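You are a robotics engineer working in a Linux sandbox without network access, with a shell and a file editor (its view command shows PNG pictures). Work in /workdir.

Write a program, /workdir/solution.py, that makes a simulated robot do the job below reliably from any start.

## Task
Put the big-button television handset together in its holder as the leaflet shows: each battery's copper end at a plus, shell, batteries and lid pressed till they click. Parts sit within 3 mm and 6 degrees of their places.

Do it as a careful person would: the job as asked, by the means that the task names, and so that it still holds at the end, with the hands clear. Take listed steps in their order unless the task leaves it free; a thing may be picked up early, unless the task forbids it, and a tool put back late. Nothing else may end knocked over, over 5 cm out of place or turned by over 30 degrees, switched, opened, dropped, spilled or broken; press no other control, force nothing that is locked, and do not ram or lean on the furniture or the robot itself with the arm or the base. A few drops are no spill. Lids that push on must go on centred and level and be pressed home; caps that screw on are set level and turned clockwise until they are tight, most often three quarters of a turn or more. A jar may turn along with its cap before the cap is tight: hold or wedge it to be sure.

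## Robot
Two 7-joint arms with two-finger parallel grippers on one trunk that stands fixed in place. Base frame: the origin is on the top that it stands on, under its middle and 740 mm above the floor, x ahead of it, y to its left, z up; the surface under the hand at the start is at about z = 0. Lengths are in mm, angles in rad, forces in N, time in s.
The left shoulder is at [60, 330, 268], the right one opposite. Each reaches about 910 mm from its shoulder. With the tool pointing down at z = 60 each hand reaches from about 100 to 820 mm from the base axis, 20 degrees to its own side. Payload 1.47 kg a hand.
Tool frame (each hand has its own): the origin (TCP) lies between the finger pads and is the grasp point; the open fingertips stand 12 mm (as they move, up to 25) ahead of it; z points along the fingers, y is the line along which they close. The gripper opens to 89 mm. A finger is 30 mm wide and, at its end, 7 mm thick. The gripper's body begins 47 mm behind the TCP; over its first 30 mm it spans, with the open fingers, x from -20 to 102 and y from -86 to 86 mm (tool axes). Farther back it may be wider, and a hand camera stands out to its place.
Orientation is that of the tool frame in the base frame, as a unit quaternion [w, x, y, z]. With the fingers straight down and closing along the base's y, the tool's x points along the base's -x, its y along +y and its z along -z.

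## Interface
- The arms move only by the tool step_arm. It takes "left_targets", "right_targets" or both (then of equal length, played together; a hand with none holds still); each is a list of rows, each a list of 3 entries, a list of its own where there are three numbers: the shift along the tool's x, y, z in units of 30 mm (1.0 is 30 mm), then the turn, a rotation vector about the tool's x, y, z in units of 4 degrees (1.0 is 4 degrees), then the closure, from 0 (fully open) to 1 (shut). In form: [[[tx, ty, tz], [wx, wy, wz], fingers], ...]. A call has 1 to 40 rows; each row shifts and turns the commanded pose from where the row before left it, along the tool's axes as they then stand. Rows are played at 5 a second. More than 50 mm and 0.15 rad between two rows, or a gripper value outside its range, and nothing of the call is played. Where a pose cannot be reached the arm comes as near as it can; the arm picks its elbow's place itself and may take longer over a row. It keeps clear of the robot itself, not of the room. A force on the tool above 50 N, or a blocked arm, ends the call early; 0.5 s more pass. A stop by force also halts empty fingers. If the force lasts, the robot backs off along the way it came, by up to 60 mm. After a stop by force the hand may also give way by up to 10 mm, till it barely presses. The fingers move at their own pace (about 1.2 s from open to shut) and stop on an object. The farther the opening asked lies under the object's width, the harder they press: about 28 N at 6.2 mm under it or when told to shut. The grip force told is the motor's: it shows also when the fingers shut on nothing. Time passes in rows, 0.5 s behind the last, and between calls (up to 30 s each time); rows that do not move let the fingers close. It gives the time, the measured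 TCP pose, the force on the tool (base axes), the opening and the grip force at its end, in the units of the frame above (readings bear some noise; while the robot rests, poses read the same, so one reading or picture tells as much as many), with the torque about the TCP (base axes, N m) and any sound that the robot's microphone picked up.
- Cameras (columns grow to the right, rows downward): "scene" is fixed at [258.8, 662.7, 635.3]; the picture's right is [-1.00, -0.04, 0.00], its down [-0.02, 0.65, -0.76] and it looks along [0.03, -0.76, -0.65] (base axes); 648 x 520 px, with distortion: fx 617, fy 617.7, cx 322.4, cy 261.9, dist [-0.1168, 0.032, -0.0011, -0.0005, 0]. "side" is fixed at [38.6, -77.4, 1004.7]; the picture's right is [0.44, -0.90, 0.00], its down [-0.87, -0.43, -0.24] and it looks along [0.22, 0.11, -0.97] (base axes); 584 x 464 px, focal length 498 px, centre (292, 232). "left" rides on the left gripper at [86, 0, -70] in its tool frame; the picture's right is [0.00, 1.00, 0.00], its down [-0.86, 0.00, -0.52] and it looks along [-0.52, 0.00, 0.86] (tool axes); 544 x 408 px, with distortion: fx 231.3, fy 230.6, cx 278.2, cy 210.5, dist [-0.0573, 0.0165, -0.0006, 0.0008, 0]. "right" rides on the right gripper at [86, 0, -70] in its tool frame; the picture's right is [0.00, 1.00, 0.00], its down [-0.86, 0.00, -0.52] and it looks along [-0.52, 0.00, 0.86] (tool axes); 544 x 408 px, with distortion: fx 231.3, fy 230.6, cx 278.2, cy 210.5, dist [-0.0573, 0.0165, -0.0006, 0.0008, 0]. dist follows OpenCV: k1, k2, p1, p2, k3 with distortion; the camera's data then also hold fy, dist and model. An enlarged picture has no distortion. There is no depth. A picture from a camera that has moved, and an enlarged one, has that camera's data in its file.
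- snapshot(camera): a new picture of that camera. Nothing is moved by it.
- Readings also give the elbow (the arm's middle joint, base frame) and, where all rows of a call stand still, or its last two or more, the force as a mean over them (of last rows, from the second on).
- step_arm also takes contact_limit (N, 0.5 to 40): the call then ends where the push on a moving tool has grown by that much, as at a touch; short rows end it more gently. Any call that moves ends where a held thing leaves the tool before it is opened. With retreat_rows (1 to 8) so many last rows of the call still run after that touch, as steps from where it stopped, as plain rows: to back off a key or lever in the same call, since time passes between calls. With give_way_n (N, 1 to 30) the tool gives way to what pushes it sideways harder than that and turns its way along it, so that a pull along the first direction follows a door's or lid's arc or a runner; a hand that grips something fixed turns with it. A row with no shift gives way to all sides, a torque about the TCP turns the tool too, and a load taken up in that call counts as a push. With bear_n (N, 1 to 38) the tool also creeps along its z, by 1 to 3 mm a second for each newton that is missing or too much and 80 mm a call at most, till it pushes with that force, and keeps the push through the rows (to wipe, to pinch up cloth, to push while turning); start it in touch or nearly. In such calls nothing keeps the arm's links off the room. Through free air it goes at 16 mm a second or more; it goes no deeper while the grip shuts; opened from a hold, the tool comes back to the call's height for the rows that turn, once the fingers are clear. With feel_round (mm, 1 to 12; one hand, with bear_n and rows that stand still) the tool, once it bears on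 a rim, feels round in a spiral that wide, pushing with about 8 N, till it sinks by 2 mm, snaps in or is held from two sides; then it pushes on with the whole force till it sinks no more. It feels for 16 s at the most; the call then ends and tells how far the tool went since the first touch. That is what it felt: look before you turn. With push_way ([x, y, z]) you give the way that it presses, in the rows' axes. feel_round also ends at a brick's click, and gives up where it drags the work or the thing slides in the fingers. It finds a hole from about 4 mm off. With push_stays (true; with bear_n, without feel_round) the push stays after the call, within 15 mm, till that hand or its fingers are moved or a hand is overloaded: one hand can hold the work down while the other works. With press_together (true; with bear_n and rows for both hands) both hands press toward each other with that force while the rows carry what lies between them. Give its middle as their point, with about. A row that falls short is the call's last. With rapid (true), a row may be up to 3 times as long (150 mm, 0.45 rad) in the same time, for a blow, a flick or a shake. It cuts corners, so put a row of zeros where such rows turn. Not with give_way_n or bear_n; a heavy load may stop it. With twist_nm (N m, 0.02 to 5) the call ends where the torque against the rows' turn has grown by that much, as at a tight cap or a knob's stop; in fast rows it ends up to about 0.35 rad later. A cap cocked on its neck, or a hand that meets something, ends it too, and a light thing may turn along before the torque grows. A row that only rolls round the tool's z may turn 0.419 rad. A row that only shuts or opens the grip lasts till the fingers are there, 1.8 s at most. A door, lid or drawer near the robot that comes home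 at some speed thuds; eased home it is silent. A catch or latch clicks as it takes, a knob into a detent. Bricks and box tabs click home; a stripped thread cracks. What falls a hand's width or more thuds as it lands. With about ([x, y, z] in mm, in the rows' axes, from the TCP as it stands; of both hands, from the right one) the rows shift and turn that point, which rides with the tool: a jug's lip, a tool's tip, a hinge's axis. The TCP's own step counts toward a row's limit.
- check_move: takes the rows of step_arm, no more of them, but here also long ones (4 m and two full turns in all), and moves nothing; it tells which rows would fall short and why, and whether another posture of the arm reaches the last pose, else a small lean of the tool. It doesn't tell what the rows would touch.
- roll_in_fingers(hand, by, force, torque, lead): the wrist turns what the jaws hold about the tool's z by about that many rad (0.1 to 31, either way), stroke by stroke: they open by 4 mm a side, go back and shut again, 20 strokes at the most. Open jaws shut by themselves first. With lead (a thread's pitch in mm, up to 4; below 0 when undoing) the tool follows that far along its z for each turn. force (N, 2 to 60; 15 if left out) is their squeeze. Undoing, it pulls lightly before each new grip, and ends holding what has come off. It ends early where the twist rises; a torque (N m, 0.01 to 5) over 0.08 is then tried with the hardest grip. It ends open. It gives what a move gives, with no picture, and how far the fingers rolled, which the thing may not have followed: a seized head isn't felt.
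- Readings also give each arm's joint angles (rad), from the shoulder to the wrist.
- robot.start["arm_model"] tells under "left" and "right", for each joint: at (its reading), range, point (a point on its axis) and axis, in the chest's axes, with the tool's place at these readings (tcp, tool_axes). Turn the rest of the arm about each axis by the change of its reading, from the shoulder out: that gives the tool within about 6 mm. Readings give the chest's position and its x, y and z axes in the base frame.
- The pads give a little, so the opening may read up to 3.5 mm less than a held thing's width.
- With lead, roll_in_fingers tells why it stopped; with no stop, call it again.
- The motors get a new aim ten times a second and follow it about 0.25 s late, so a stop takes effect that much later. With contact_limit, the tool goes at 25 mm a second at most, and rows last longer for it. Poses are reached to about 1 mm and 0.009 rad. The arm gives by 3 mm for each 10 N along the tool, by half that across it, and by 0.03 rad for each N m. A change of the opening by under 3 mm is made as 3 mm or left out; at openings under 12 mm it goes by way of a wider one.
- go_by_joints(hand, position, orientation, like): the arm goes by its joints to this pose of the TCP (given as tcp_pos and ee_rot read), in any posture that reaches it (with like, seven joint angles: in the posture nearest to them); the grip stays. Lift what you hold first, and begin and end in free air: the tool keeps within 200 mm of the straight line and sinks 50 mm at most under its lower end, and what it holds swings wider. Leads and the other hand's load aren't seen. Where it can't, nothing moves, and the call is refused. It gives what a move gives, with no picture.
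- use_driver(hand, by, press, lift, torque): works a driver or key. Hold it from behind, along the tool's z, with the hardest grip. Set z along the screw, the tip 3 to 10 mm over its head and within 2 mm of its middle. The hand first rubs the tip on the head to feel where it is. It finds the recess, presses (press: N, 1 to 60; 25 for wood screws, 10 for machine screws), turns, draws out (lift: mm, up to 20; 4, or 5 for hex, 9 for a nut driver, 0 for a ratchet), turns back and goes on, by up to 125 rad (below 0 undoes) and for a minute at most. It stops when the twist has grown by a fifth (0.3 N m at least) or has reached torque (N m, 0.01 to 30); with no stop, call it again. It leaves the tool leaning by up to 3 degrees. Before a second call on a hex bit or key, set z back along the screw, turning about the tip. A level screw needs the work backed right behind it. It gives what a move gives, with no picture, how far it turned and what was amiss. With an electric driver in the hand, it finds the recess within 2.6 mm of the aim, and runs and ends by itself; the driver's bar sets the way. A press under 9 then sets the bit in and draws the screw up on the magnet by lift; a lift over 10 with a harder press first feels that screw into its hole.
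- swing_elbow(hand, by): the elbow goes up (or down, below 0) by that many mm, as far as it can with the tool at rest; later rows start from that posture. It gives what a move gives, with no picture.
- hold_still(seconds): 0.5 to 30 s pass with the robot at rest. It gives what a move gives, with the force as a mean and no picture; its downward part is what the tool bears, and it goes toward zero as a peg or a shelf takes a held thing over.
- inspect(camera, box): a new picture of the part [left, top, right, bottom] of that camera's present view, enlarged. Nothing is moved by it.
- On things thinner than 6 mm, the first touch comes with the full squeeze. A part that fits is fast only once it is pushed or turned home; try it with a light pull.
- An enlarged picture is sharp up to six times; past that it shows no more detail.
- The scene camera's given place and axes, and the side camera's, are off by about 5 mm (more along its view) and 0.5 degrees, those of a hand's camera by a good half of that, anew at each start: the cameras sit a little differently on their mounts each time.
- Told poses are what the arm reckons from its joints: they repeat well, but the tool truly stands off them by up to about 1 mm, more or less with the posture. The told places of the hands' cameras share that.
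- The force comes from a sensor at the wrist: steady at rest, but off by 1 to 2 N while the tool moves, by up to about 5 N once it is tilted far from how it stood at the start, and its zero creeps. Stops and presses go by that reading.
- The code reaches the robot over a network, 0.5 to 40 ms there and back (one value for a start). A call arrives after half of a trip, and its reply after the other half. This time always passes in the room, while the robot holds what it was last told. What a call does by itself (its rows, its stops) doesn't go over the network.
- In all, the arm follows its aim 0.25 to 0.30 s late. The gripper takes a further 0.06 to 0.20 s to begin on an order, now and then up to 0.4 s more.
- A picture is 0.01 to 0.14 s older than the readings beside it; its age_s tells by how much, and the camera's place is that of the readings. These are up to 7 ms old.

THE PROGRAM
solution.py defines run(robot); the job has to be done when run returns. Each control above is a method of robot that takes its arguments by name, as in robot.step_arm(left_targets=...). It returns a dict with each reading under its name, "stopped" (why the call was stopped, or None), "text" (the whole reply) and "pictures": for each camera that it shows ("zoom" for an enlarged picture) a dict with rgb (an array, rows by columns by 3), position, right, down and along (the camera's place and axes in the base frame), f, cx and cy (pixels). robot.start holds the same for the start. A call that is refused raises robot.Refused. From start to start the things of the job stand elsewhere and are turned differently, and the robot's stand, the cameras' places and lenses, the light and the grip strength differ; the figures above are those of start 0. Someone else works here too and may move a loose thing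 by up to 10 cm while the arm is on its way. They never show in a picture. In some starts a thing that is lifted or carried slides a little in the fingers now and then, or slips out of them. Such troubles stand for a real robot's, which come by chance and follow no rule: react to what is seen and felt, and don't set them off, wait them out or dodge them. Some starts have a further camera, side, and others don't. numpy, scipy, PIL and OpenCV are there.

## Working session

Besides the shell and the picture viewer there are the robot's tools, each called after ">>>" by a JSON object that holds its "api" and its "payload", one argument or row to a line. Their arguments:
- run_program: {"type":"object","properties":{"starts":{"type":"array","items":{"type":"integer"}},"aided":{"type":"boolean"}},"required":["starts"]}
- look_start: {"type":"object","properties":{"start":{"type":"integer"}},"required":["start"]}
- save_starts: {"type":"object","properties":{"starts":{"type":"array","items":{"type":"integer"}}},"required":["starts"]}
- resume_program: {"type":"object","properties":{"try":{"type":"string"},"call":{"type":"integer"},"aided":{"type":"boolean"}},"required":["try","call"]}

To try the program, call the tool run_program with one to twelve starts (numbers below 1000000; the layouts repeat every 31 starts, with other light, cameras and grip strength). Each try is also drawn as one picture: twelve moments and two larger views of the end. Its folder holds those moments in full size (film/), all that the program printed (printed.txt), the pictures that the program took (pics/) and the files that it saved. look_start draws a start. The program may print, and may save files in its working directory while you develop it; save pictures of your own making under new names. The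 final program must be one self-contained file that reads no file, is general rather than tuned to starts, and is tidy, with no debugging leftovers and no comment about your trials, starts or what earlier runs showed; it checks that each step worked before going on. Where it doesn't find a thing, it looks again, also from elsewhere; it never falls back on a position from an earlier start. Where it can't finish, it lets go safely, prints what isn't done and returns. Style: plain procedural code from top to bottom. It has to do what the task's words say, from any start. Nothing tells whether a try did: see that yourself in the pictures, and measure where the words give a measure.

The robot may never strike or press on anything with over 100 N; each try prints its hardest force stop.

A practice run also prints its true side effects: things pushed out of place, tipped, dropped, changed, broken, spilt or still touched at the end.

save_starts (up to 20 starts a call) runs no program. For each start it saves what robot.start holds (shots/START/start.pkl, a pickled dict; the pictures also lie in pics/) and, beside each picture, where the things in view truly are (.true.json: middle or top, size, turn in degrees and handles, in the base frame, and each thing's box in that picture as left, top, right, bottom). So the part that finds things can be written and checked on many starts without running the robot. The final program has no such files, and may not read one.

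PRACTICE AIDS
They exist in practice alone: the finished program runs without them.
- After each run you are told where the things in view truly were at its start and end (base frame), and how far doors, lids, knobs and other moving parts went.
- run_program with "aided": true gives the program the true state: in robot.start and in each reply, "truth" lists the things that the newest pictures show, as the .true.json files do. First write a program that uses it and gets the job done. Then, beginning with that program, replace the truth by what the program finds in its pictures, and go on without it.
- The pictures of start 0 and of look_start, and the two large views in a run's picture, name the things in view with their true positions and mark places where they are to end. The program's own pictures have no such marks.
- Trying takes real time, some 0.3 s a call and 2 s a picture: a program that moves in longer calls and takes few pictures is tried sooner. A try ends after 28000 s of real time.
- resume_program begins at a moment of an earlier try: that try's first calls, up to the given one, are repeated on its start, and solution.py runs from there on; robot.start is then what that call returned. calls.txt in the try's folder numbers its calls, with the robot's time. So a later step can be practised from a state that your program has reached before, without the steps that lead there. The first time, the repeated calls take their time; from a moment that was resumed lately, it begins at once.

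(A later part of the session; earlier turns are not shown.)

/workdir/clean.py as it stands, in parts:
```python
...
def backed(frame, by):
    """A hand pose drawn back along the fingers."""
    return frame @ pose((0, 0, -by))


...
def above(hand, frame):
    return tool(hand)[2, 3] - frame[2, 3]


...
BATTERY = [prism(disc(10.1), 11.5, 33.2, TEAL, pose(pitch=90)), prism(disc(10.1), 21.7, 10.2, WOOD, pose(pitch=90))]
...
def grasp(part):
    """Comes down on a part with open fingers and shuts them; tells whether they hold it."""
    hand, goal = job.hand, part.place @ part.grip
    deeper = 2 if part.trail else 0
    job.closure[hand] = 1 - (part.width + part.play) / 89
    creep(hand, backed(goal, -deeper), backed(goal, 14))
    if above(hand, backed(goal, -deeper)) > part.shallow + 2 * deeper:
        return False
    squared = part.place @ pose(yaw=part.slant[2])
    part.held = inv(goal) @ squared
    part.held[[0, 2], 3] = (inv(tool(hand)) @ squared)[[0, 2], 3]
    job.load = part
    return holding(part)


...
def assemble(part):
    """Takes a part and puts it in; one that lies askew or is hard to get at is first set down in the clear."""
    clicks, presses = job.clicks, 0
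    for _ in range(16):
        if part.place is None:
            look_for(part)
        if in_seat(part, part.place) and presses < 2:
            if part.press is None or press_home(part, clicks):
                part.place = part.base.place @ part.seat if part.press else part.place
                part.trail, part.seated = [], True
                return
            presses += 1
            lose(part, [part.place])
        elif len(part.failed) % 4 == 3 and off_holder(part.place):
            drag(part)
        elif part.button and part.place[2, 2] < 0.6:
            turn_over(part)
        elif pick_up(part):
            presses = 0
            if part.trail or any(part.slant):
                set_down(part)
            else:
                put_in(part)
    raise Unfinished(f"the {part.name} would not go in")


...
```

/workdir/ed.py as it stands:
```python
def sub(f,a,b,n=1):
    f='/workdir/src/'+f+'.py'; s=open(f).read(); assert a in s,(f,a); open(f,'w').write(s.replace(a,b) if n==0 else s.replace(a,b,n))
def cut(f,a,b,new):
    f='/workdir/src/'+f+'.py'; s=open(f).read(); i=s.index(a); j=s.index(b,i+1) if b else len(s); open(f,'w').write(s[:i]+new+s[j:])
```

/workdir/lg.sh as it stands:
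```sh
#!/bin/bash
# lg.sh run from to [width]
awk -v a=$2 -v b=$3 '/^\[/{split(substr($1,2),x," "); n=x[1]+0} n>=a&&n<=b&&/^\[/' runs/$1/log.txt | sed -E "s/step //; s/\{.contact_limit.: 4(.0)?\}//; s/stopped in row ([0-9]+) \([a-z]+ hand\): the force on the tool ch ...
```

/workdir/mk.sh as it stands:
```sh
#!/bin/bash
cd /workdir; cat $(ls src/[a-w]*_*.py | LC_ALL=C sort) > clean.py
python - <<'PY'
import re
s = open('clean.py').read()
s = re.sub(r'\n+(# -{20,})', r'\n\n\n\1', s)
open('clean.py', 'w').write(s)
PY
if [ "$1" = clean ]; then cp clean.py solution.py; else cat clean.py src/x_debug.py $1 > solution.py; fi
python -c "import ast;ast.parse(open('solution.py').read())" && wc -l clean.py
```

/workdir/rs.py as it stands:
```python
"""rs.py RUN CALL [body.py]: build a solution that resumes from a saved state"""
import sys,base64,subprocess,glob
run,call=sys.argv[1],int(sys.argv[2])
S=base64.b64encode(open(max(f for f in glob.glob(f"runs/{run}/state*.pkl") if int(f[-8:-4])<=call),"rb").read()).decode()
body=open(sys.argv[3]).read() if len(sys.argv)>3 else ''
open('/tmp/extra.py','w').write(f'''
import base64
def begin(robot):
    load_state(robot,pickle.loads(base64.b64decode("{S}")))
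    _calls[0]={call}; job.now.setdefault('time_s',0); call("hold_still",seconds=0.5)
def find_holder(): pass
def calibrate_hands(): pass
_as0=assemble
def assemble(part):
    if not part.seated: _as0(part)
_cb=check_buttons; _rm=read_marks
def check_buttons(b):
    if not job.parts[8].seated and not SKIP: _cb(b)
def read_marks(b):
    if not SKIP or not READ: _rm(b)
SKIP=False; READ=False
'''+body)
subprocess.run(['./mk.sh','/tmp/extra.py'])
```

View /workdir/v/x.jpg

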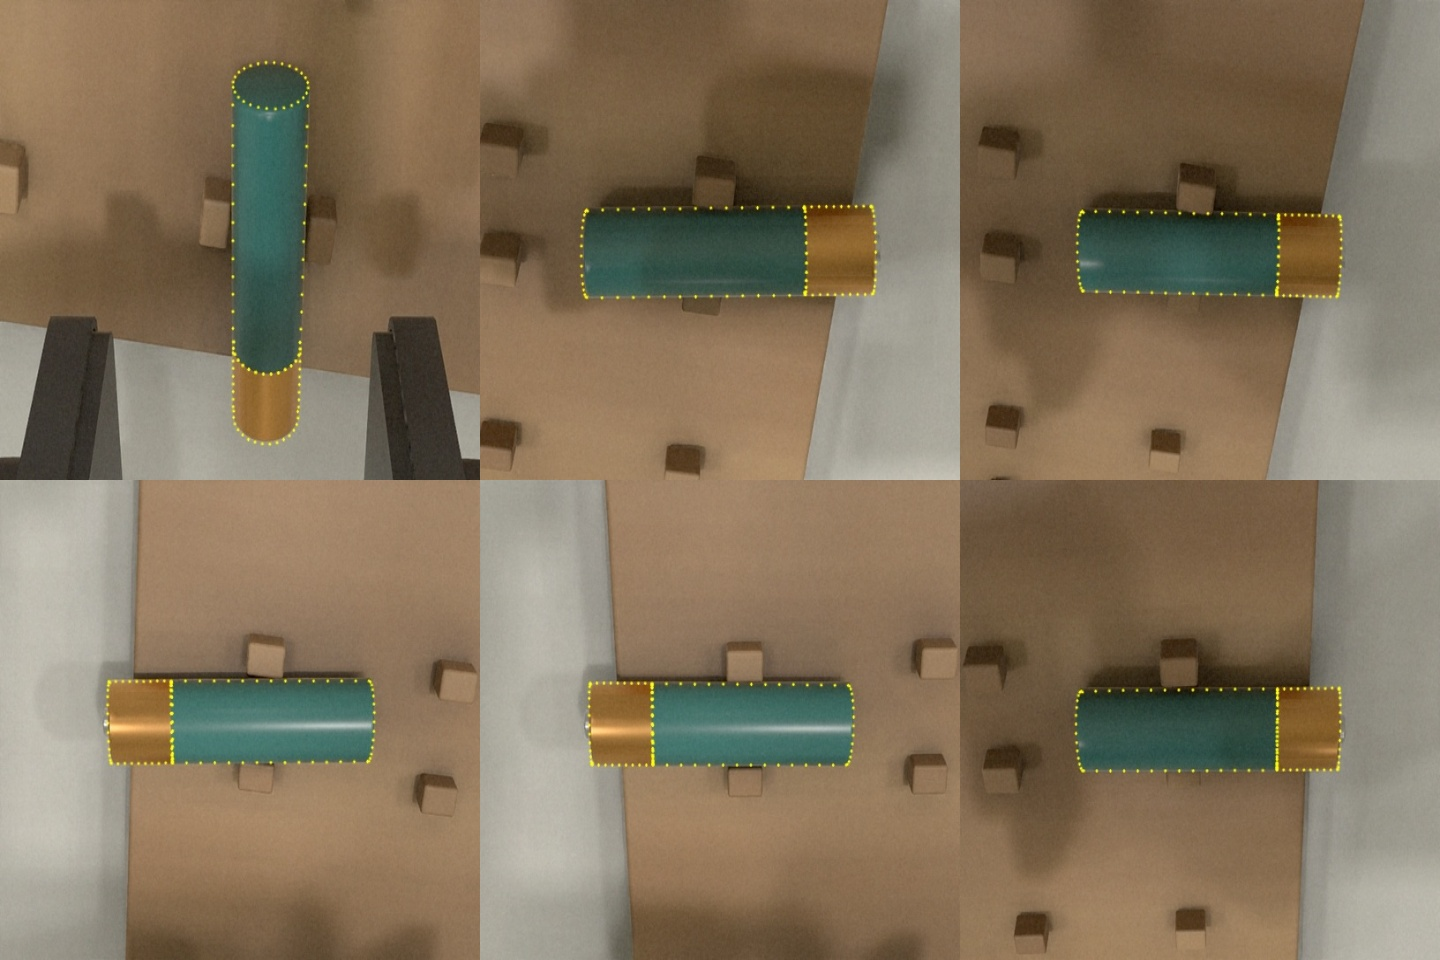

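```bash
cd /workdir; python - <<'E'
from ed import *
sub('g_work','''    if above(hand, backed(goal, -deeper)) > part.shallow + 2 * deeper:
        return False
''','''    # Fingers that stop a little high still hold a battery by its flat ends, though not by its round sides.
    by_ends = part.model is BATTERY and part.turn % 180 == 90
    if above(hand, backed(goal, -deeper)) > part.shallow + 2 * deeper + 2 * by_ends:
        return False
''')
sub('h_main','for _ in range(16):','for _ in range(20):')
E
cat > /tmp/body.py <<'E'
SKIP=True; READ=True
E
python rs.py 096_start226 284 /tmp/body.py; ls runs/096_start226/state*
```

```text
1358 clean.py
runs/096_start226/state0053.pkl
runs/096_start226/state0072.pkl
runs/096_start226/state0086.pkl
runs/096_start226/state0099.pkl
runs/096_start226/state0122.pkl
runs/096_start226/state0147.pkl
runs/096_start226/state0160.pkl
runs/096_start226/state0173.pkl
runs/096_start226/state0201.pkl
runs/096_start226/state0225.pkl
runs/096_start226/state0236.pkl
runs/096_start226/state0254.pkl
runs/096_start226/state0284.pkl
runs/096_start226/state0289.pkl
runs/096_start226/state0305.pkl
runs/096_start226/state0317.pkl
runs/096_start226/state0333.pkl
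runs/096_start226/state0344.pkl
runs/096_start226/state0355.pkl
runs/096_start226/state0380.pkl
runs/096_start226/state0391.pkl
runs/096_start226/state0407.pkl
runs/096_start226/state0418.pkl
runs/096_start226/state0428.pkl
runs/096_start226/state0447.pkl
runs/096_start226/state0466.pkl
runs/096_start226/state0476.pkl
runs/096_start226/state0499.pkl
runs/096_start226/state0514.pkl
runs/096_start226/state0533.pkl
```

>>> {"api": "resume_program", "payload": {
  "try": "096_start226",
  "call": 284
}}

```text
start 226: the program ran to its end; ended at 598 s after 130 calls; force stops 0; side effects: none; picture: runs/097_start226/film.png
truly, at the start (base frame, mm): round button middle [406.0, 141.0, 8.0], turned -125.0 degrees; rocker button middle [227.0, 164.0, 8.0], turned 42.0 degrees; rocker button middle [277.0, 129.0, 8.0], turned -32.0 degrees; big round button middle [452.0, 65.0, 8.0], turned -114.0 degrees; square button middle [440.0, 210.0, 8.0], turned 95.0 degrees; square button middle [252.0, 74.0, 8.0], turned -79.0 degrees; square button middle [385.0, 101.0, 8.0], turned -82.0 degrees; square button middle [344.0, 114.0, 8.0], turned 160.0 degrees; circuit board middle [449.0, -94.0, 17.0], turned -84.0 degrees; handset back shell middle [176.0, -35.0, 10.0], turned -24.0 degrees; copper-ended battery middle [168.0, -246.0, 5.0], turned -105.0 degrees; copper-ended battery middle [294.0, -228.0, 13.0], turned -90.0 degrees; battery lid middle [360.0, -216.0, 18.0], turned -97.0 degrees; handset leaflet middle [616.0, -65.0, 133.0], turned -89.0 degrees; router middle [574.0, -338.0, 80.0], turned -90.0 degrees; handset front shell middle [355.0, -40.0, 24.0], turned -90.0 degrees
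truly, at the end (base frame, mm): round button middle [366.0, -112.0, 19.0], turned 171.0 degrees; rocker button middle [343.0, -79.0, 19.0], turned 90.0 degrees; rocker button middle [368.0, -79.0, 19.0], turned -90.0 degrees; big round button middle [355.0, -41.0, 19.0], turned -94.0 degrees; square button middle [368.0, -9.0, 19.0], turned 90.0 degrees; square button middle [343.0, -9.0, 19.0], turned -90.0 degrees; square button middle [368.0, 19.0, 19.0], turned -90.0 degrees; square button middle [343.0, 19.0, 19.0], turned 180.0 degrees; circuit board middle [355.0, -39.0, 32.0], turned -90.0 degrees; handset back shell middle [355.0, -39.0, 33.0], turned -90.0 degrees; copper-ended battery middle [363.0, 10.0, 37.0], turned 90.0 degrees; copper-ended battery middle [348.0, 10.0, 37.0], turned -90.0 degrees; battery lid middle [355.0, 10.0, 43.0], turned -90.0 degrees; network plug middle [410.0, -523.0, 7.0], turned -90.0 degrees; video lead middle [294.0, -405.0, 3.0]
317 gras second battery; 339 down second battery; 353 show second battery; 375 down second battery; The handset is put together.
```

```bash
cd /workdir; ./lg.sh 097_start226 284 400 170 | cut -c1-175
```

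```text
[285 360s] hold r begin/run/run/<module> 0 (-50.67,20.08,112.96 y89.86 t-14.8,0.0) F [0. 1.1 0.3] o 88.3 J1.2,0.1,-0.3 {'seconds': 0.5} 
[286 360s] ==== plan first battery right 0 (0, 0, 0) (191.37,-64.94,5.32 y1.21 t0.0,-0.0)
[287 363s] r go/hover 15 (-49.28,-7.72,93.76 y0.03 t0.2,-0.0) F [-0.5 0.7 0.2] o 59.6 J1.3,0.1,-0.4 
[288 363s] fit#1 measure_base BACK 0.97 (0.04,0.10,22.95 y-0.01 t-0.0,0.0) d (0.14,0.32,0.00 y0.01 t0.0,-0.0)
[288 363s] fit#2 measure_base BACK 0.97 (0.04,0.11,22.95 y0.00 t-0.0,0.0) d (0.14,-0.17,0.00 y0.02 t0.0,-0.0)
[289 366s] r go/hover 8 (191.32,-65.09,62.46 y1.49 t-0.1,-0.1) F [-0.6 0.7 0. ] o 30.4 J0.9,-0.5,-0.6 
[290 366s] fit#3 locate BATTERY 0.75 (187.44,-61.15,13.26 y0.49 t-0.0,-0.0) d (-3.85,3.87,7.95 y-0.72 t-0.0,-0.0)
[291 367s] swin r straighten/plan/pick_up 0 (191.32,-64.89,62.66 y1.33 t-0.2,-0.0) F [-0.5 0.8 -0.1] o 30.4 J0.7,-0.4,-0.4 {'hand': 'right', 'by': 300} 
[292 367s] ==== plan first battery right 270 (0, 0, 0) (187.44,-61.15,13.26 y0.49 t-0.0,-0.0)
[293 371s] r go/hover 14 (-50.08,-6.82,92.56 y-90.26 t0.3,0.1) F [-0.6 0.5 0.1] o 59.6 J0.9,0.1,0.0 
[294 371s] fit#4 measure_base BACK 0.79 (0.23,0.09,22.95 y0.08 t-0.0,0.0) d (0.20,-0.01,-0.00 y0.09 t0.0,0.0)
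[294 371s] fit#5 measure_base BACK 0.79 (0.23,0.09,22.95 y0.08 t-0.0,0.0) d (0.20,-0.01,-0.00 y0.09 t0.0,0.0)
[295 373s] r go/hover 8 (187.71,-61.10,68.46 y-89.57 t-0.1,0.1) F [-1. 0.8 0.2] o 63.7 J0.6,-0.4,-0.2 
[296 373s] fit#6 locate BATTERY 0.78 (187.75,-61.01,13.29 y1.32 t0.0,-0.0) d (0.31,0.14,0.03 y0.83 t0.0,-0.0)
[297 376s] r creep/grasp 13 (187.61,-60.70,36.06 y-88.54 t-0.1,-0.0) F [-0.7 0.6 0.9] o 50.4 J0.6,-0.3,-0.3 TOUCH 13
[298 378s] r set_opening/holding/gras 1 (187.61,-60.50,36.46 y-88.54 t-0.1,-0.0) F [-0.5 0.8 0.4] o 44.4 J0.6,-0.3,-0.3 
[299 382s] r go/put_in 15 (-49.58,-7.12,75.26 y-90.15 t0.1,-0.0) F [-0.6 0.6 0. ] o 44.4 J0.8,0.2,0.0 
[300 382s] fit#7 sits_well BATTERY 0.59 (-50.45,-6.92,52.48 y-0.17 t0.0,0.1) d (-0.87,0.42,-0.01 y-0.02 t0.0,0.0)
[300 382s] slid [np.float64(0.62), np.float64(0.27), 0.0, 0.0]
[301 383s] r creep/lower_in 4 (-48.98,-6.12,68.96 y-90.15 t0.1,-0.0) F [-0.5 0.9 0.1] o 44.4 J0.8,0.2,0.0 
[302 385s] r set_opening/let_go/put_i 1 (-49.08,-6.12,68.96 y-89.92 t0.1,-0.0) F [-0.5 1. 0. ] o 52.4 J0.8,0.2,0.0 
[303 386s] r slide/lift/let_go 4 (-49.48,-6.62,99.46 y-89.92 t0.1,-0.0) F [-0.6 0.7 -0.3] o 52.4 J0.8,0.1,0.0 
[304 387s] r go/hover 2 (-49.48,-7.42,92.56 y-89.92 t0.1,-0.0) F [-0.5 0.8 0.1] o 67.6 J0.8,0.1,0.0 
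[305 387s] fit#8 seen_seated BATTERY 0.59 (-50.13,-6.76,37.15 y-0.40 t-0.0,-0.0) d (-0.87,0.42,-0.07 y-0.48 t-0.0,-0.0)
[306 389s] r set_opening/touch/press_ 1 (-49.58,-7.32,92.56 y-89.92 t0.1,-0.0) F [-0.4 0.8 0. ] o 0.0 J0.8,0.1,0.0 
[307 392s] r go/touch 13 (-49.98,-6.72,109.56 y-0.29 t-0.2,-0.1) F [-0.7 0.7 -0.1] o 0.0 J0.7,0.1,0.2 
[308 396s] r creep/touch/press_home 15 (-50.08,-6.52,66.46 y-0.45 t-0.2,-0.1) F [-0.7 0.8 0.7] o 0.0 J0.7,0.2,0.2 TOUCH 15
[309 398s] r bear/press_home 8 (-50.28,-5.92,65.96 y-0.45 t-0.2,0.0) F [-3.4 -4.1 12.9] o 0.0 J0.7,0.2,0.2 {'bear_n': 12} {'heard': 'snap'}
[310 399s] r slide/lift/press_home 4 (-49.58,-6.32,90.96 y-0.45 t-0.2,0.0) F [-0.6 0.8 -0.2] o 0.0 J0.7,0.1,0.2 
[311 399s] ==== plan second battery right 180 (35, 11, 0) (202.70,-184.79,5.30 y-15.32 t-0.0,0.0)
[312 402s] r go/hover 2 (-49.83,7.48,94.46 y0.12 t0.1,-0.1) F [-0.5 1. -0.1] o 47.6 J0.7,0.2,0.2 
[313 402s] fit#9 measure_base BACK 0.99 (-0.79,0.11,22.95 y-0.11 t-0.0,0.0) d (-1.02,0.02,-0.00 y-0.19 t0.0,0.0)
[313 402s] fit#10 measure_base BACK 1.00 (-0.81,0.12,22.95 y-0.10 t-0.0,0.0) d (-0.04,0.04,-0.00 y-0.19 t0.0,0.0)
[314 409s] r go/hover 31 (197.73,-183.37,72.46 y164.53 t34.8,-0.1) F [-0.1 0.3 -1.2] o 30.8 J0.1,-0.5,1.0 
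[315 409s] fit#11 locate BATTERY 0.83 (206.16,-186.39,5.30 y-15.38 t-0.0,0.0) d (3.76,-0.63,-0.00 y-0.06 t0.0,-0.0)
[316 414s] r creep/grasp 14 (200.93,-184.96,37.56 y164.53 t34.8,-0.1) F [-0.2 0.2 -1.2] o 17.9 J-0.0,-0.3,1.1 
[317 415s] r set_opening/holding/gras 1 (200.73,-184.56,38.56 y164.67 t34.8,-0.2) F [-0.3 -0.5 3. ] o 0.0 J-0.0,-0.3,1.1 
[317 415s] !!!! FAILED grasp second battery
[318 416s] r set_opening/let_go/pick_ 1 (200.73,-184.46,38.66 y164.53 t34.8,-0.1) F [-0.3 0.2 -1.2] o 18.9 J-0.0,-0.3,1.1 
[319 418s] r slide/lift/let_go 4 (200.93,-184.96,67.46 y164.57 t34.7,-0.1) F [-0.2 0.2 -1.4] o 18.9 J0.1,-0.5,1.0 
[321 419s] swin r straighten/go/look_down 0 (201.03,-184.86,67.16 y164.53 t34.8,-0.1) F [-0.4 0.1 -1.2] o 18.9 J0.3,-0.4,0.7 {'hand': 'right', 'by': 300} 
[322 428s] r go/look_down 40 (-1.06,-40.35,186.76 y52.61 t19.1,-0.3) F [-1.4 0.8 -0.4] o 88.8 J1.7,-0.3,-1.0 
[323 431s] r go/look_down 15 (178.47,-138.34,187.16 y120.01 t15.0,-0.1) F [-0.8 0.5 -0.5] o 88.8 J1.5,-1.0,-0.7 
[325 431s] fit#12 identify* BATTERY 0.64 (194.91,-186.27,1.36 y164.46 t-1.1,0.2) d (0.05,-0.14,-3.95 y-0.88 t-1.1,0.2)
[325 431s] fit#13 identify* BATTERY 0.93 (204.75,-189.01,1.98 y-15.47 t0.8,0.0) d (0.16,-0.02,-3.33 y-0.81 t0.8,0.0)
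[327 436s] swin r straighten/go/look_down 0 (178.17,-138.44,187.36 y120.03 t15.1,-0.1) F [-0.8 0.1 -0.6] o 88.8 J0.9,-0.8,-0.2 {'hand': 'right', 'by': 300} 
[328 439s] r go/look_down 14 (190.66,-133.39,66.26 y104.57 t15.3,0.1) F [-1.1 0.3 -0.3] o 88.8 J0.8,-0.5,-0.3 
[329 439s] fit#14 identify* BATTERY 0.92 (205.05,-189.63,4.06 y-15.76 t3.4,-1.9) d (-4.52,-0.53,2.08 y-0.26 t2.6,-1.9)
[329 439s] fit#15 identify* BATTERY 0.64 (195.24,-186.89,3.53 y164.26 t-3.2,1.9) d (4.70,0.50,1.69 y-0.25 t-2.4,1.9)
[330 439s] ==== plan second battery right 0 (-22, -11, 0) TRAIL (205.05,-189.63,4.06 y-15.76 t3.4,-1.9)
[331 452s] r go/hover 34 (204.45,-189.15,86.46 y-15.65 t-25.5,-1.9) F [-0.1 0.1 -0.9] o 30.8 J1.1,-0.6,-0.2 
[332 456s] r creep/grasp 19 (205.35,-189.44,30.46 y-15.65 t-25.6,-1.9) F [-0.2 0.3 -0.7] o 17.7 J1.1,-0.4,-0.2 
[333 457s] r set_opening/holding/gras 1 (205.35,-189.44,30.36 y-15.65 t-25.6,-1.9) F [-0.2 0.2 -0.8] o 10.3 J1.1,-0.4,-0.2 
[334 459s] r set_opening/holding/set_ 1 (205.35,-189.44,30.36 y-15.65 t-25.5,-1.9) F [-0.3 0.2 -0.7] o 10.3 J1.1,-0.4,-0.2 
[335 462s] r go/set_down 12 (61.78,-170.54,46.56 y-15.50 t-21.8,-0.2) F [-0.3 0.2 -0.7] o 10.3 J1.2,-0.0,-0.1 
[336 462s] r set_opening/holding/set_ 1 (61.68,-170.54,46.76 y-15.50 t-21.8,-0.2) F [-0.2 0.2 -0.7] o 10.3 J1.2,-0.0,-0.1 
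[337 465s] r creep/set_down 12 (61.18,-170.24,29.86 y-15.98 t-21.9,-0.2) F [-0.1 0.3 0. ] o 10.3 J1.2,0.0,-0.1 TOUCH 12
[338 466s] r set_opening/let_go/set_d 1 (61.28,-170.24,29.76 y-15.98 t-21.9,-0.2) F [-0.2 0.2 -0.8] o 18.4 J1.2,0.0,-0.1 
[339 468s] r slide/lift/let_go 4 (61.08,-170.04,59.96 y-15.98 t-21.9,-0.2) F [-0.3 0.2 -0.9] o 18.4 J1.2,-0.1,-0.1 
[340 468s] ==== plan second battery right 0 (0, 0, 0) (59.33,-169.72,5.25 y-15.76 t0.0,0.0)
[341 474s] r go/hover 26 (-50.73,7.68,93.56 y179.87 t0.0,0.0) F [-0.6 0.6 -0.4] o 60.0 J1.0,0.2,-0.1 
[342 474s] fit#16 measure_base BACK 0.94 (-0.08,-0.00,22.95 y-0.05 t-0.0,0.0) d (0.71,-0.11,-0.00 y0.06 t0.0,0.0)
[342 474s] fit#17 measure_base BACK 0.92 (-0.07,-0.00,22.95 y-0.05 t-0.0,0.0) d (-0.27,-0.12,-0.00 y0.06 t0.0,0.0)
[343 479s] r go/hover 23 (59.68,-170.14,62.26 y-15.81 t-0.1,0.1) F [-0.6 0.6 0.1] o 29.9 J1.3,-0.4,-0.2 
[344 479s] fit#18 locate BATTERY 0.70 (58.47,-169.43,5.28 y-16.24 t-0.0,-0.0) d (-0.90,0.04,0.03 y-0.48 t-0.0,-0.0)
[345 482s] r creep/grasp 13 (57.98,-169.45,26.86 y-15.81 t-0.1,0.1) F [-0.6 0.6 -0.3] o 16.8 J1.3,-0.2,-0.2 
[346 484s] r set_opening/holding/gras 1 (57.98,-169.45,26.86 y-16.32 t0.0,0.2) F [-0.6 0.8 -0.1] o 9.9 J1.3,-0.2,-0.2 
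[347 489s] r go/put_in 26 (-49.23,7.48,74.06 y-179.88 t-0.2,0.2) F [-0.7 0.8 -0.4] o 9.9 J1.1,0.2,-0.2 
[348 489s] fit#19 sits_well BATTERY 0.47 (-51.31,7.49,52.47 y-179.89 t0.1,0.2) d (1.58,-0.07,-0.01 y-0.00 t-0.1,0.0)
[348 489s] slid [np.float64(0.15), 0.0, 0.0, 0.0]
[349 491s] r creep/lower_in 4 (-49.13,6.58,69.76 y-179.88 t-0.2,0.2) F [-0.6 0.4 0.5] o 9.9 J1.1,0.2,-0.2 TOUCH 4
[350 492s] r set_opening/let_go/put_i 1 (-49.13,6.58,69.66 y-179.88 t-0.2,0.2) F [-0.6 0.6 -0.2] o 17.9 J1.1,0.2,-0.2 
[351 494s] r slide/lift/let_go 4 (-48.93,6.78,99.96 y-179.88 t-0.2,0.2) F [-0.7 0.6 -0.4] o 17.9 J1.1,0.1,-0.2 
[352 494s] r go/hover 2 (-49.03,8.08,94.66 y-179.88 t-0.2,0.2) F [-0.7 0.7 -0.2] o 34.0 J1.1,0.2,-0.2 
[353 494s] fit#20 seen_seated BATTERY 0.25 (-49.92,7.03,37.21 y179.90 t0.0,-0.0) d (0.36,0.21,-0.01 y-0.05 t-0.0,0.0)
[353 494s] !!!! FAILED shows_seated second battery
[355 498s] r go/look_down 16 (-49.24,-48.22,188.26 y-90.02 t15.2,-0.1) F [-0.1 1.3 -0.2] o 88.3 J1.1,-0.2,-0.1 
[357 498s] fit#21 identify* BATTERY 0.79 (-51.73,7.45,40.17 y-179.41 t16.6,-0.1) d (2.02,-1.64,34.86 y0.73 t16.6,-0.1)
[357 498s] fit#22 identify* BATTERY 0.48 (-42.16,7.66,40.27 y0.32 t-19.1,0.2) d (-2.45,1.88,34.96 y0.47 t-19.1,0.2)
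[359 503s] r go/look_down 3 (-51.03,-50.82,104.86 y-89.35 t15.1,0.1) F [-0.2 1.3 -0.3] o 88.3 J1.1,-0.0,-0.1 
[360 503s] fit#23 identify* BATTERY 0.73 (-50.91,7.22,43.22 y179.71 t18.4,-2.2) d (-4.91,0.23,3.16 y-0.24 t1.7,-2.3)
[360 503s] fit#24 identify* BATTERY 0.47 (-41.44,7.37,41.87 y0.36 t-20.4,-0.1) d (4.37,-0.17,4.57 y-0.28 t-3.8,-0.2)
[361 503s] ==== plan second battery right 180 (-22, -11, 0) TRAIL (-50.91,7.22,43.22 y179.71 t18.4,-2.2)
[362 512s] r go/hover 15 (-41.62,6.01,125.26 y-0.30 t-3.6,2.1) F [-0.6 0.5 -0.5] o 30.4 J1.0,0.1,-0.1 
[363 516s] r creep/grasp 19 (-41.53,6.41,69.06 y-0.30 t-3.6,2.1) F [-0.4 0.6 0.4] o 17.2 J1.1,0.2,-0.2 TOUCH 19
[364 517s] r set_opening/holding/gras 1 (-41.43,6.31,69.06 y-0.30 t-3.6,2.1) F [-0.5 0.6 0.1] o 9.9 J1.1,0.2,-0.2 
[365 519s] r set_opening/holding/set_ 1 (-41.43,6.31,69.06 y-0.30 t-3.6,2.1) F [-0.6 0.6 -0.1] o 9.9 J1.1,0.2,-0.2 
[366 521s] r go/set_down 9 (-38.79,-90.18,47.46 y-0.34 t-22.0,-0.2) F [-0.1 0.3 -1.1] o 9.9 J1.2,0.3,-0.1 
[367 522s] r set_opening/holding/set_ 1 (-38.99,-90.08,47.66 y-0.34 t-22.0,-0.2) F [-0.1 0.1 -1. ] o 9.9 J1.2,0.3,-0.1 
[368 524s] r creep/set_down 11 (-39.29,-89.78,33.46 y-0.34 t-22.0,-0.2) F [-0.1 0.2 -0.1] o 9.9 J1.2,0.3,-0.1 TOUCH 10
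[369 525s] r set_opening/let_go/set_d 1 (-40.29,-89.89,33.46 y-0.34 t-22.0,-0.2) F [-0.1 0.2 -0.8] o 18.4 J1.2,0.3,-0.1 
[370 527s] r slide/lift/let_go 4 (-39.49,-89.99,63.46 y-0.34 t-22.0,-0.2) F [-0.1 0.2 -0.9] o 18.4 J1.2,0.3,-0.1 
[371 528s] r set_opening/touch/settle 1 (-39.60,-89.69,63.36 y-0.31 t-22.0,-0.1) F [-0.2 0.4 -0.8] o 0.0 J1.2,0.3,-0.1 
[372 530s] r go/touch 7 (1.90,0.36,110.36 y0.12 t0.2,-0.0) F [-0.7 0.6 -0.4] o 0.0 J1.0,0.0,-0.2 
[373 534s] r creep/touch/settle_shell 15 (1.19,0.66,67.66 y0.12 t0.2,-0.0) F [-0.6 0.7 0.2] o 0.0 J1.0,0.1,-0.2 TOUCH 15
[374 537s] r settle_shell/set_down 13 (0.79,1.05,67.46 y0.12 t0.1,0.1) F [-1.3 -1.5 6.3] o 0.0 J1.0,0.1,-0.2 {'bear_n': 6} 
[375 538s] r slide/lift/settle_shell 4 (1.40,0.36,95.16 y0.12 t0.1,0.1) F [-0.6 0.6 -0.4] o 0.0 J1.0,0.0,-0.2 
[376 538s] ==== plan second battery right 180 (0, 0, 0) (-40.03,-89.78,5.25 y179.71 t0.0,0.0)
[377 539s] r go/hover 3 (-50.03,7.18,94.66 y0.12 t-0.1,-0.1) F [-0.3 0.5 -0.3] o 58.9 J1.0,0.2,-0.2 
[378 539s] fit#25 measure_base BACK 0.99 (-0.30,-0.46,22.95 y-0.04 t-0.0,0.0) d (-0.22,-0.46,-0.00 y0.01 t0.0,0.0)
[378 539s] fit#26 measure_base BACK 0.99 (-0.30,-0.48,22.95 y-0.06 t-0.0,0.0) d (-0.22,0.02,-0.00 y-0.01 t0.0,0.0)
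[379 541s] r go/hover 5 (-39.79,-89.79,62.66 y-0.45 t-0.1,-0.1) F [-0.6 0.5 -0.1] o 30.8 J1.1,0.1,-0.1 
[380 541s] fit#27 locate BATTERY 0.78 (-39.79,-88.24,5.32 y179.84 t0.0,-0.0) d (-0.23,-1.54,0.07 y0.13 t0.0,-0.0)
[381 544s] r creep/grasp 13 (-40.50,-87.49,27.46 y-0.45 t-0.1,-0.1) F [-0.4 0.7 -0.1] o 17.7 J1.1,0.2,-0.1 
[382 546s] r set_opening/holding/gras 1 (-40.50,-87.49,27.36 y-0.45 t-0.1,-0.1) F [-0.3 0.6 -0.2] o 10.3 J1.1,0.2,-0.1 
[383 548s] r go/put_in 9 (-50.63,6.58,76.06 y0.36 t0.2,0.2) F [-0.4 0.5 -0.4] o 10.3 J1.0,0.2,-0.1 
[384 548s] fit#28 sits_well BATTERY 0.45 (-50.09,7.08,53.92 y-179.69 t0.2,-0.2) d (0.08,-0.44,0.00 y-0.05 t0.0,-0.0)
[384 548s] slid [np.float64(0.42), 0.0, 0.0, np.float64(0.19)]
[385 550s] r creep/lower_in 4 (-50.43,6.48,68.76 y-0.21 t0.1,0.1) F [-0.5 0.5 -0.2] o 10.3 J1.0,0.2,-0.2 
[386 551s] r set_opening/let_go/put_i 1 (-50.53,6.48,68.76 y-0.21 t0.1,0.1) F [-0.5 0.4 -0.4] o 17.9 J1.0,0.2,-0.2 
[387 553s] r slide/lift/let_go 4 (-51.03,6.48,98.86 y-0.21 t0.2,0.1) F [-0.6 0.4 -0.4] o 18.4 J1.0,0.1,-0.2 
[388 554s] r go/hover 2 (-49.43,6.38,95.06 y0.36 t0.2,0.0) F [-0.5 0.5 -0.3] o 34.5 J1.0,0.2,-0.2 
[389 554s] fit#29 seen_seated BATTERY 0.61 (-48.84,6.74,37.22 y-179.74 t0.0,-0.0) d (-0.95,0.03,0.01 y0.30 t0.0,0.0)
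[390 555s] r set_opening/touch/press_ 1 (-49.43,6.48,95.16 y0.36 t0.2,0.0) F [-0.6 0.5 -0.2] o 0.0 J1.0,0.2,-0.2 
[391 556s] r go/touch 2 (-48.93,6.88,109.96 y0.36 t0.2,0.0) F [-0.4 0.5 -0.2] o 0.0 J1.0,0.1,-0.2 
[392 560s] r creep/touch/press_home 15 (-48.83,7.38,66.36 y0.36 t0.2,0.0) F [-0.6 0.5 0.3] o 0.0 J1.0,0.2,-0.2 TOUCH 15
[393 562s] r bear/press_home 8 (-48.93,8.18,65.86 y0.20 t0.1,0.1) F [-3.3 -4. 12.5] o 0.0 J1.0,0.2,-0.2 {'bear_n': 12} {'heard': 'snap'}
[394 563s] r slide/lift/press_home 4 (-48.33,6.98,89.96 y0.36 t0.2,0.0) F [-0.4 0.3 -0.4] o 0.0 J1.0,0.2,-0.2 
[395 563s] ==== plan battery lid right 180 (0, 0, 0) (175.71,5.16,17.87 y172.10 t0.0,0.0)
[396 564s] r go/hover 2 (-50.50,-0.82,100.36 y-0.13 t-0.2,0.1) F [-0.3 0.3 -0.2] o 51.3 J1.0,0.1,-0.1 
[397 564s] fit#30 measure_base BACK 1.00 (-0.33,-0.42,22.94 y-0.02 t-0.0,0.0) d (-0.03,0.04,-0.00 y0.03 t-0.0,0.0)
[397 564s] fit#31 measure_base BACK 1.00 (-0.33,-0.42,22.94 y-0.02 t-0.0,0.0) d (-0.03,0.04,-0.00 y0.03 t-0.0,0.0)
[398 566s] r go/hover 7 (175.88,4.96,75.36 y-7.92 t-0.0,-0.2) F [-0.4 0.5 -0.1] o 65.1 J0.7,-0.2,-0.4 
[399 566s] fit#32 locate LID 0.91 (176.73,5.04,17.87 y172.54 t0.0,-0.0) d (-1.02,-0.03,0.00 y0.44 t0.0,-0.0)
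[400 570s] r creep/grasp 13 (176.38,5.46,40.26 y-7.34 t-0.0,-0.2) F [-0.3 0.4 -0.2] o 59.1 J0.7,-0.1,-0.4 
```

```bash
cd /workdir; ./mk.sh clean; awk 'length>120' solution.py; cp solution.py final_098.py; rm -rf src_098; cp -r src src_098
```

```text
1358 clean.py
```

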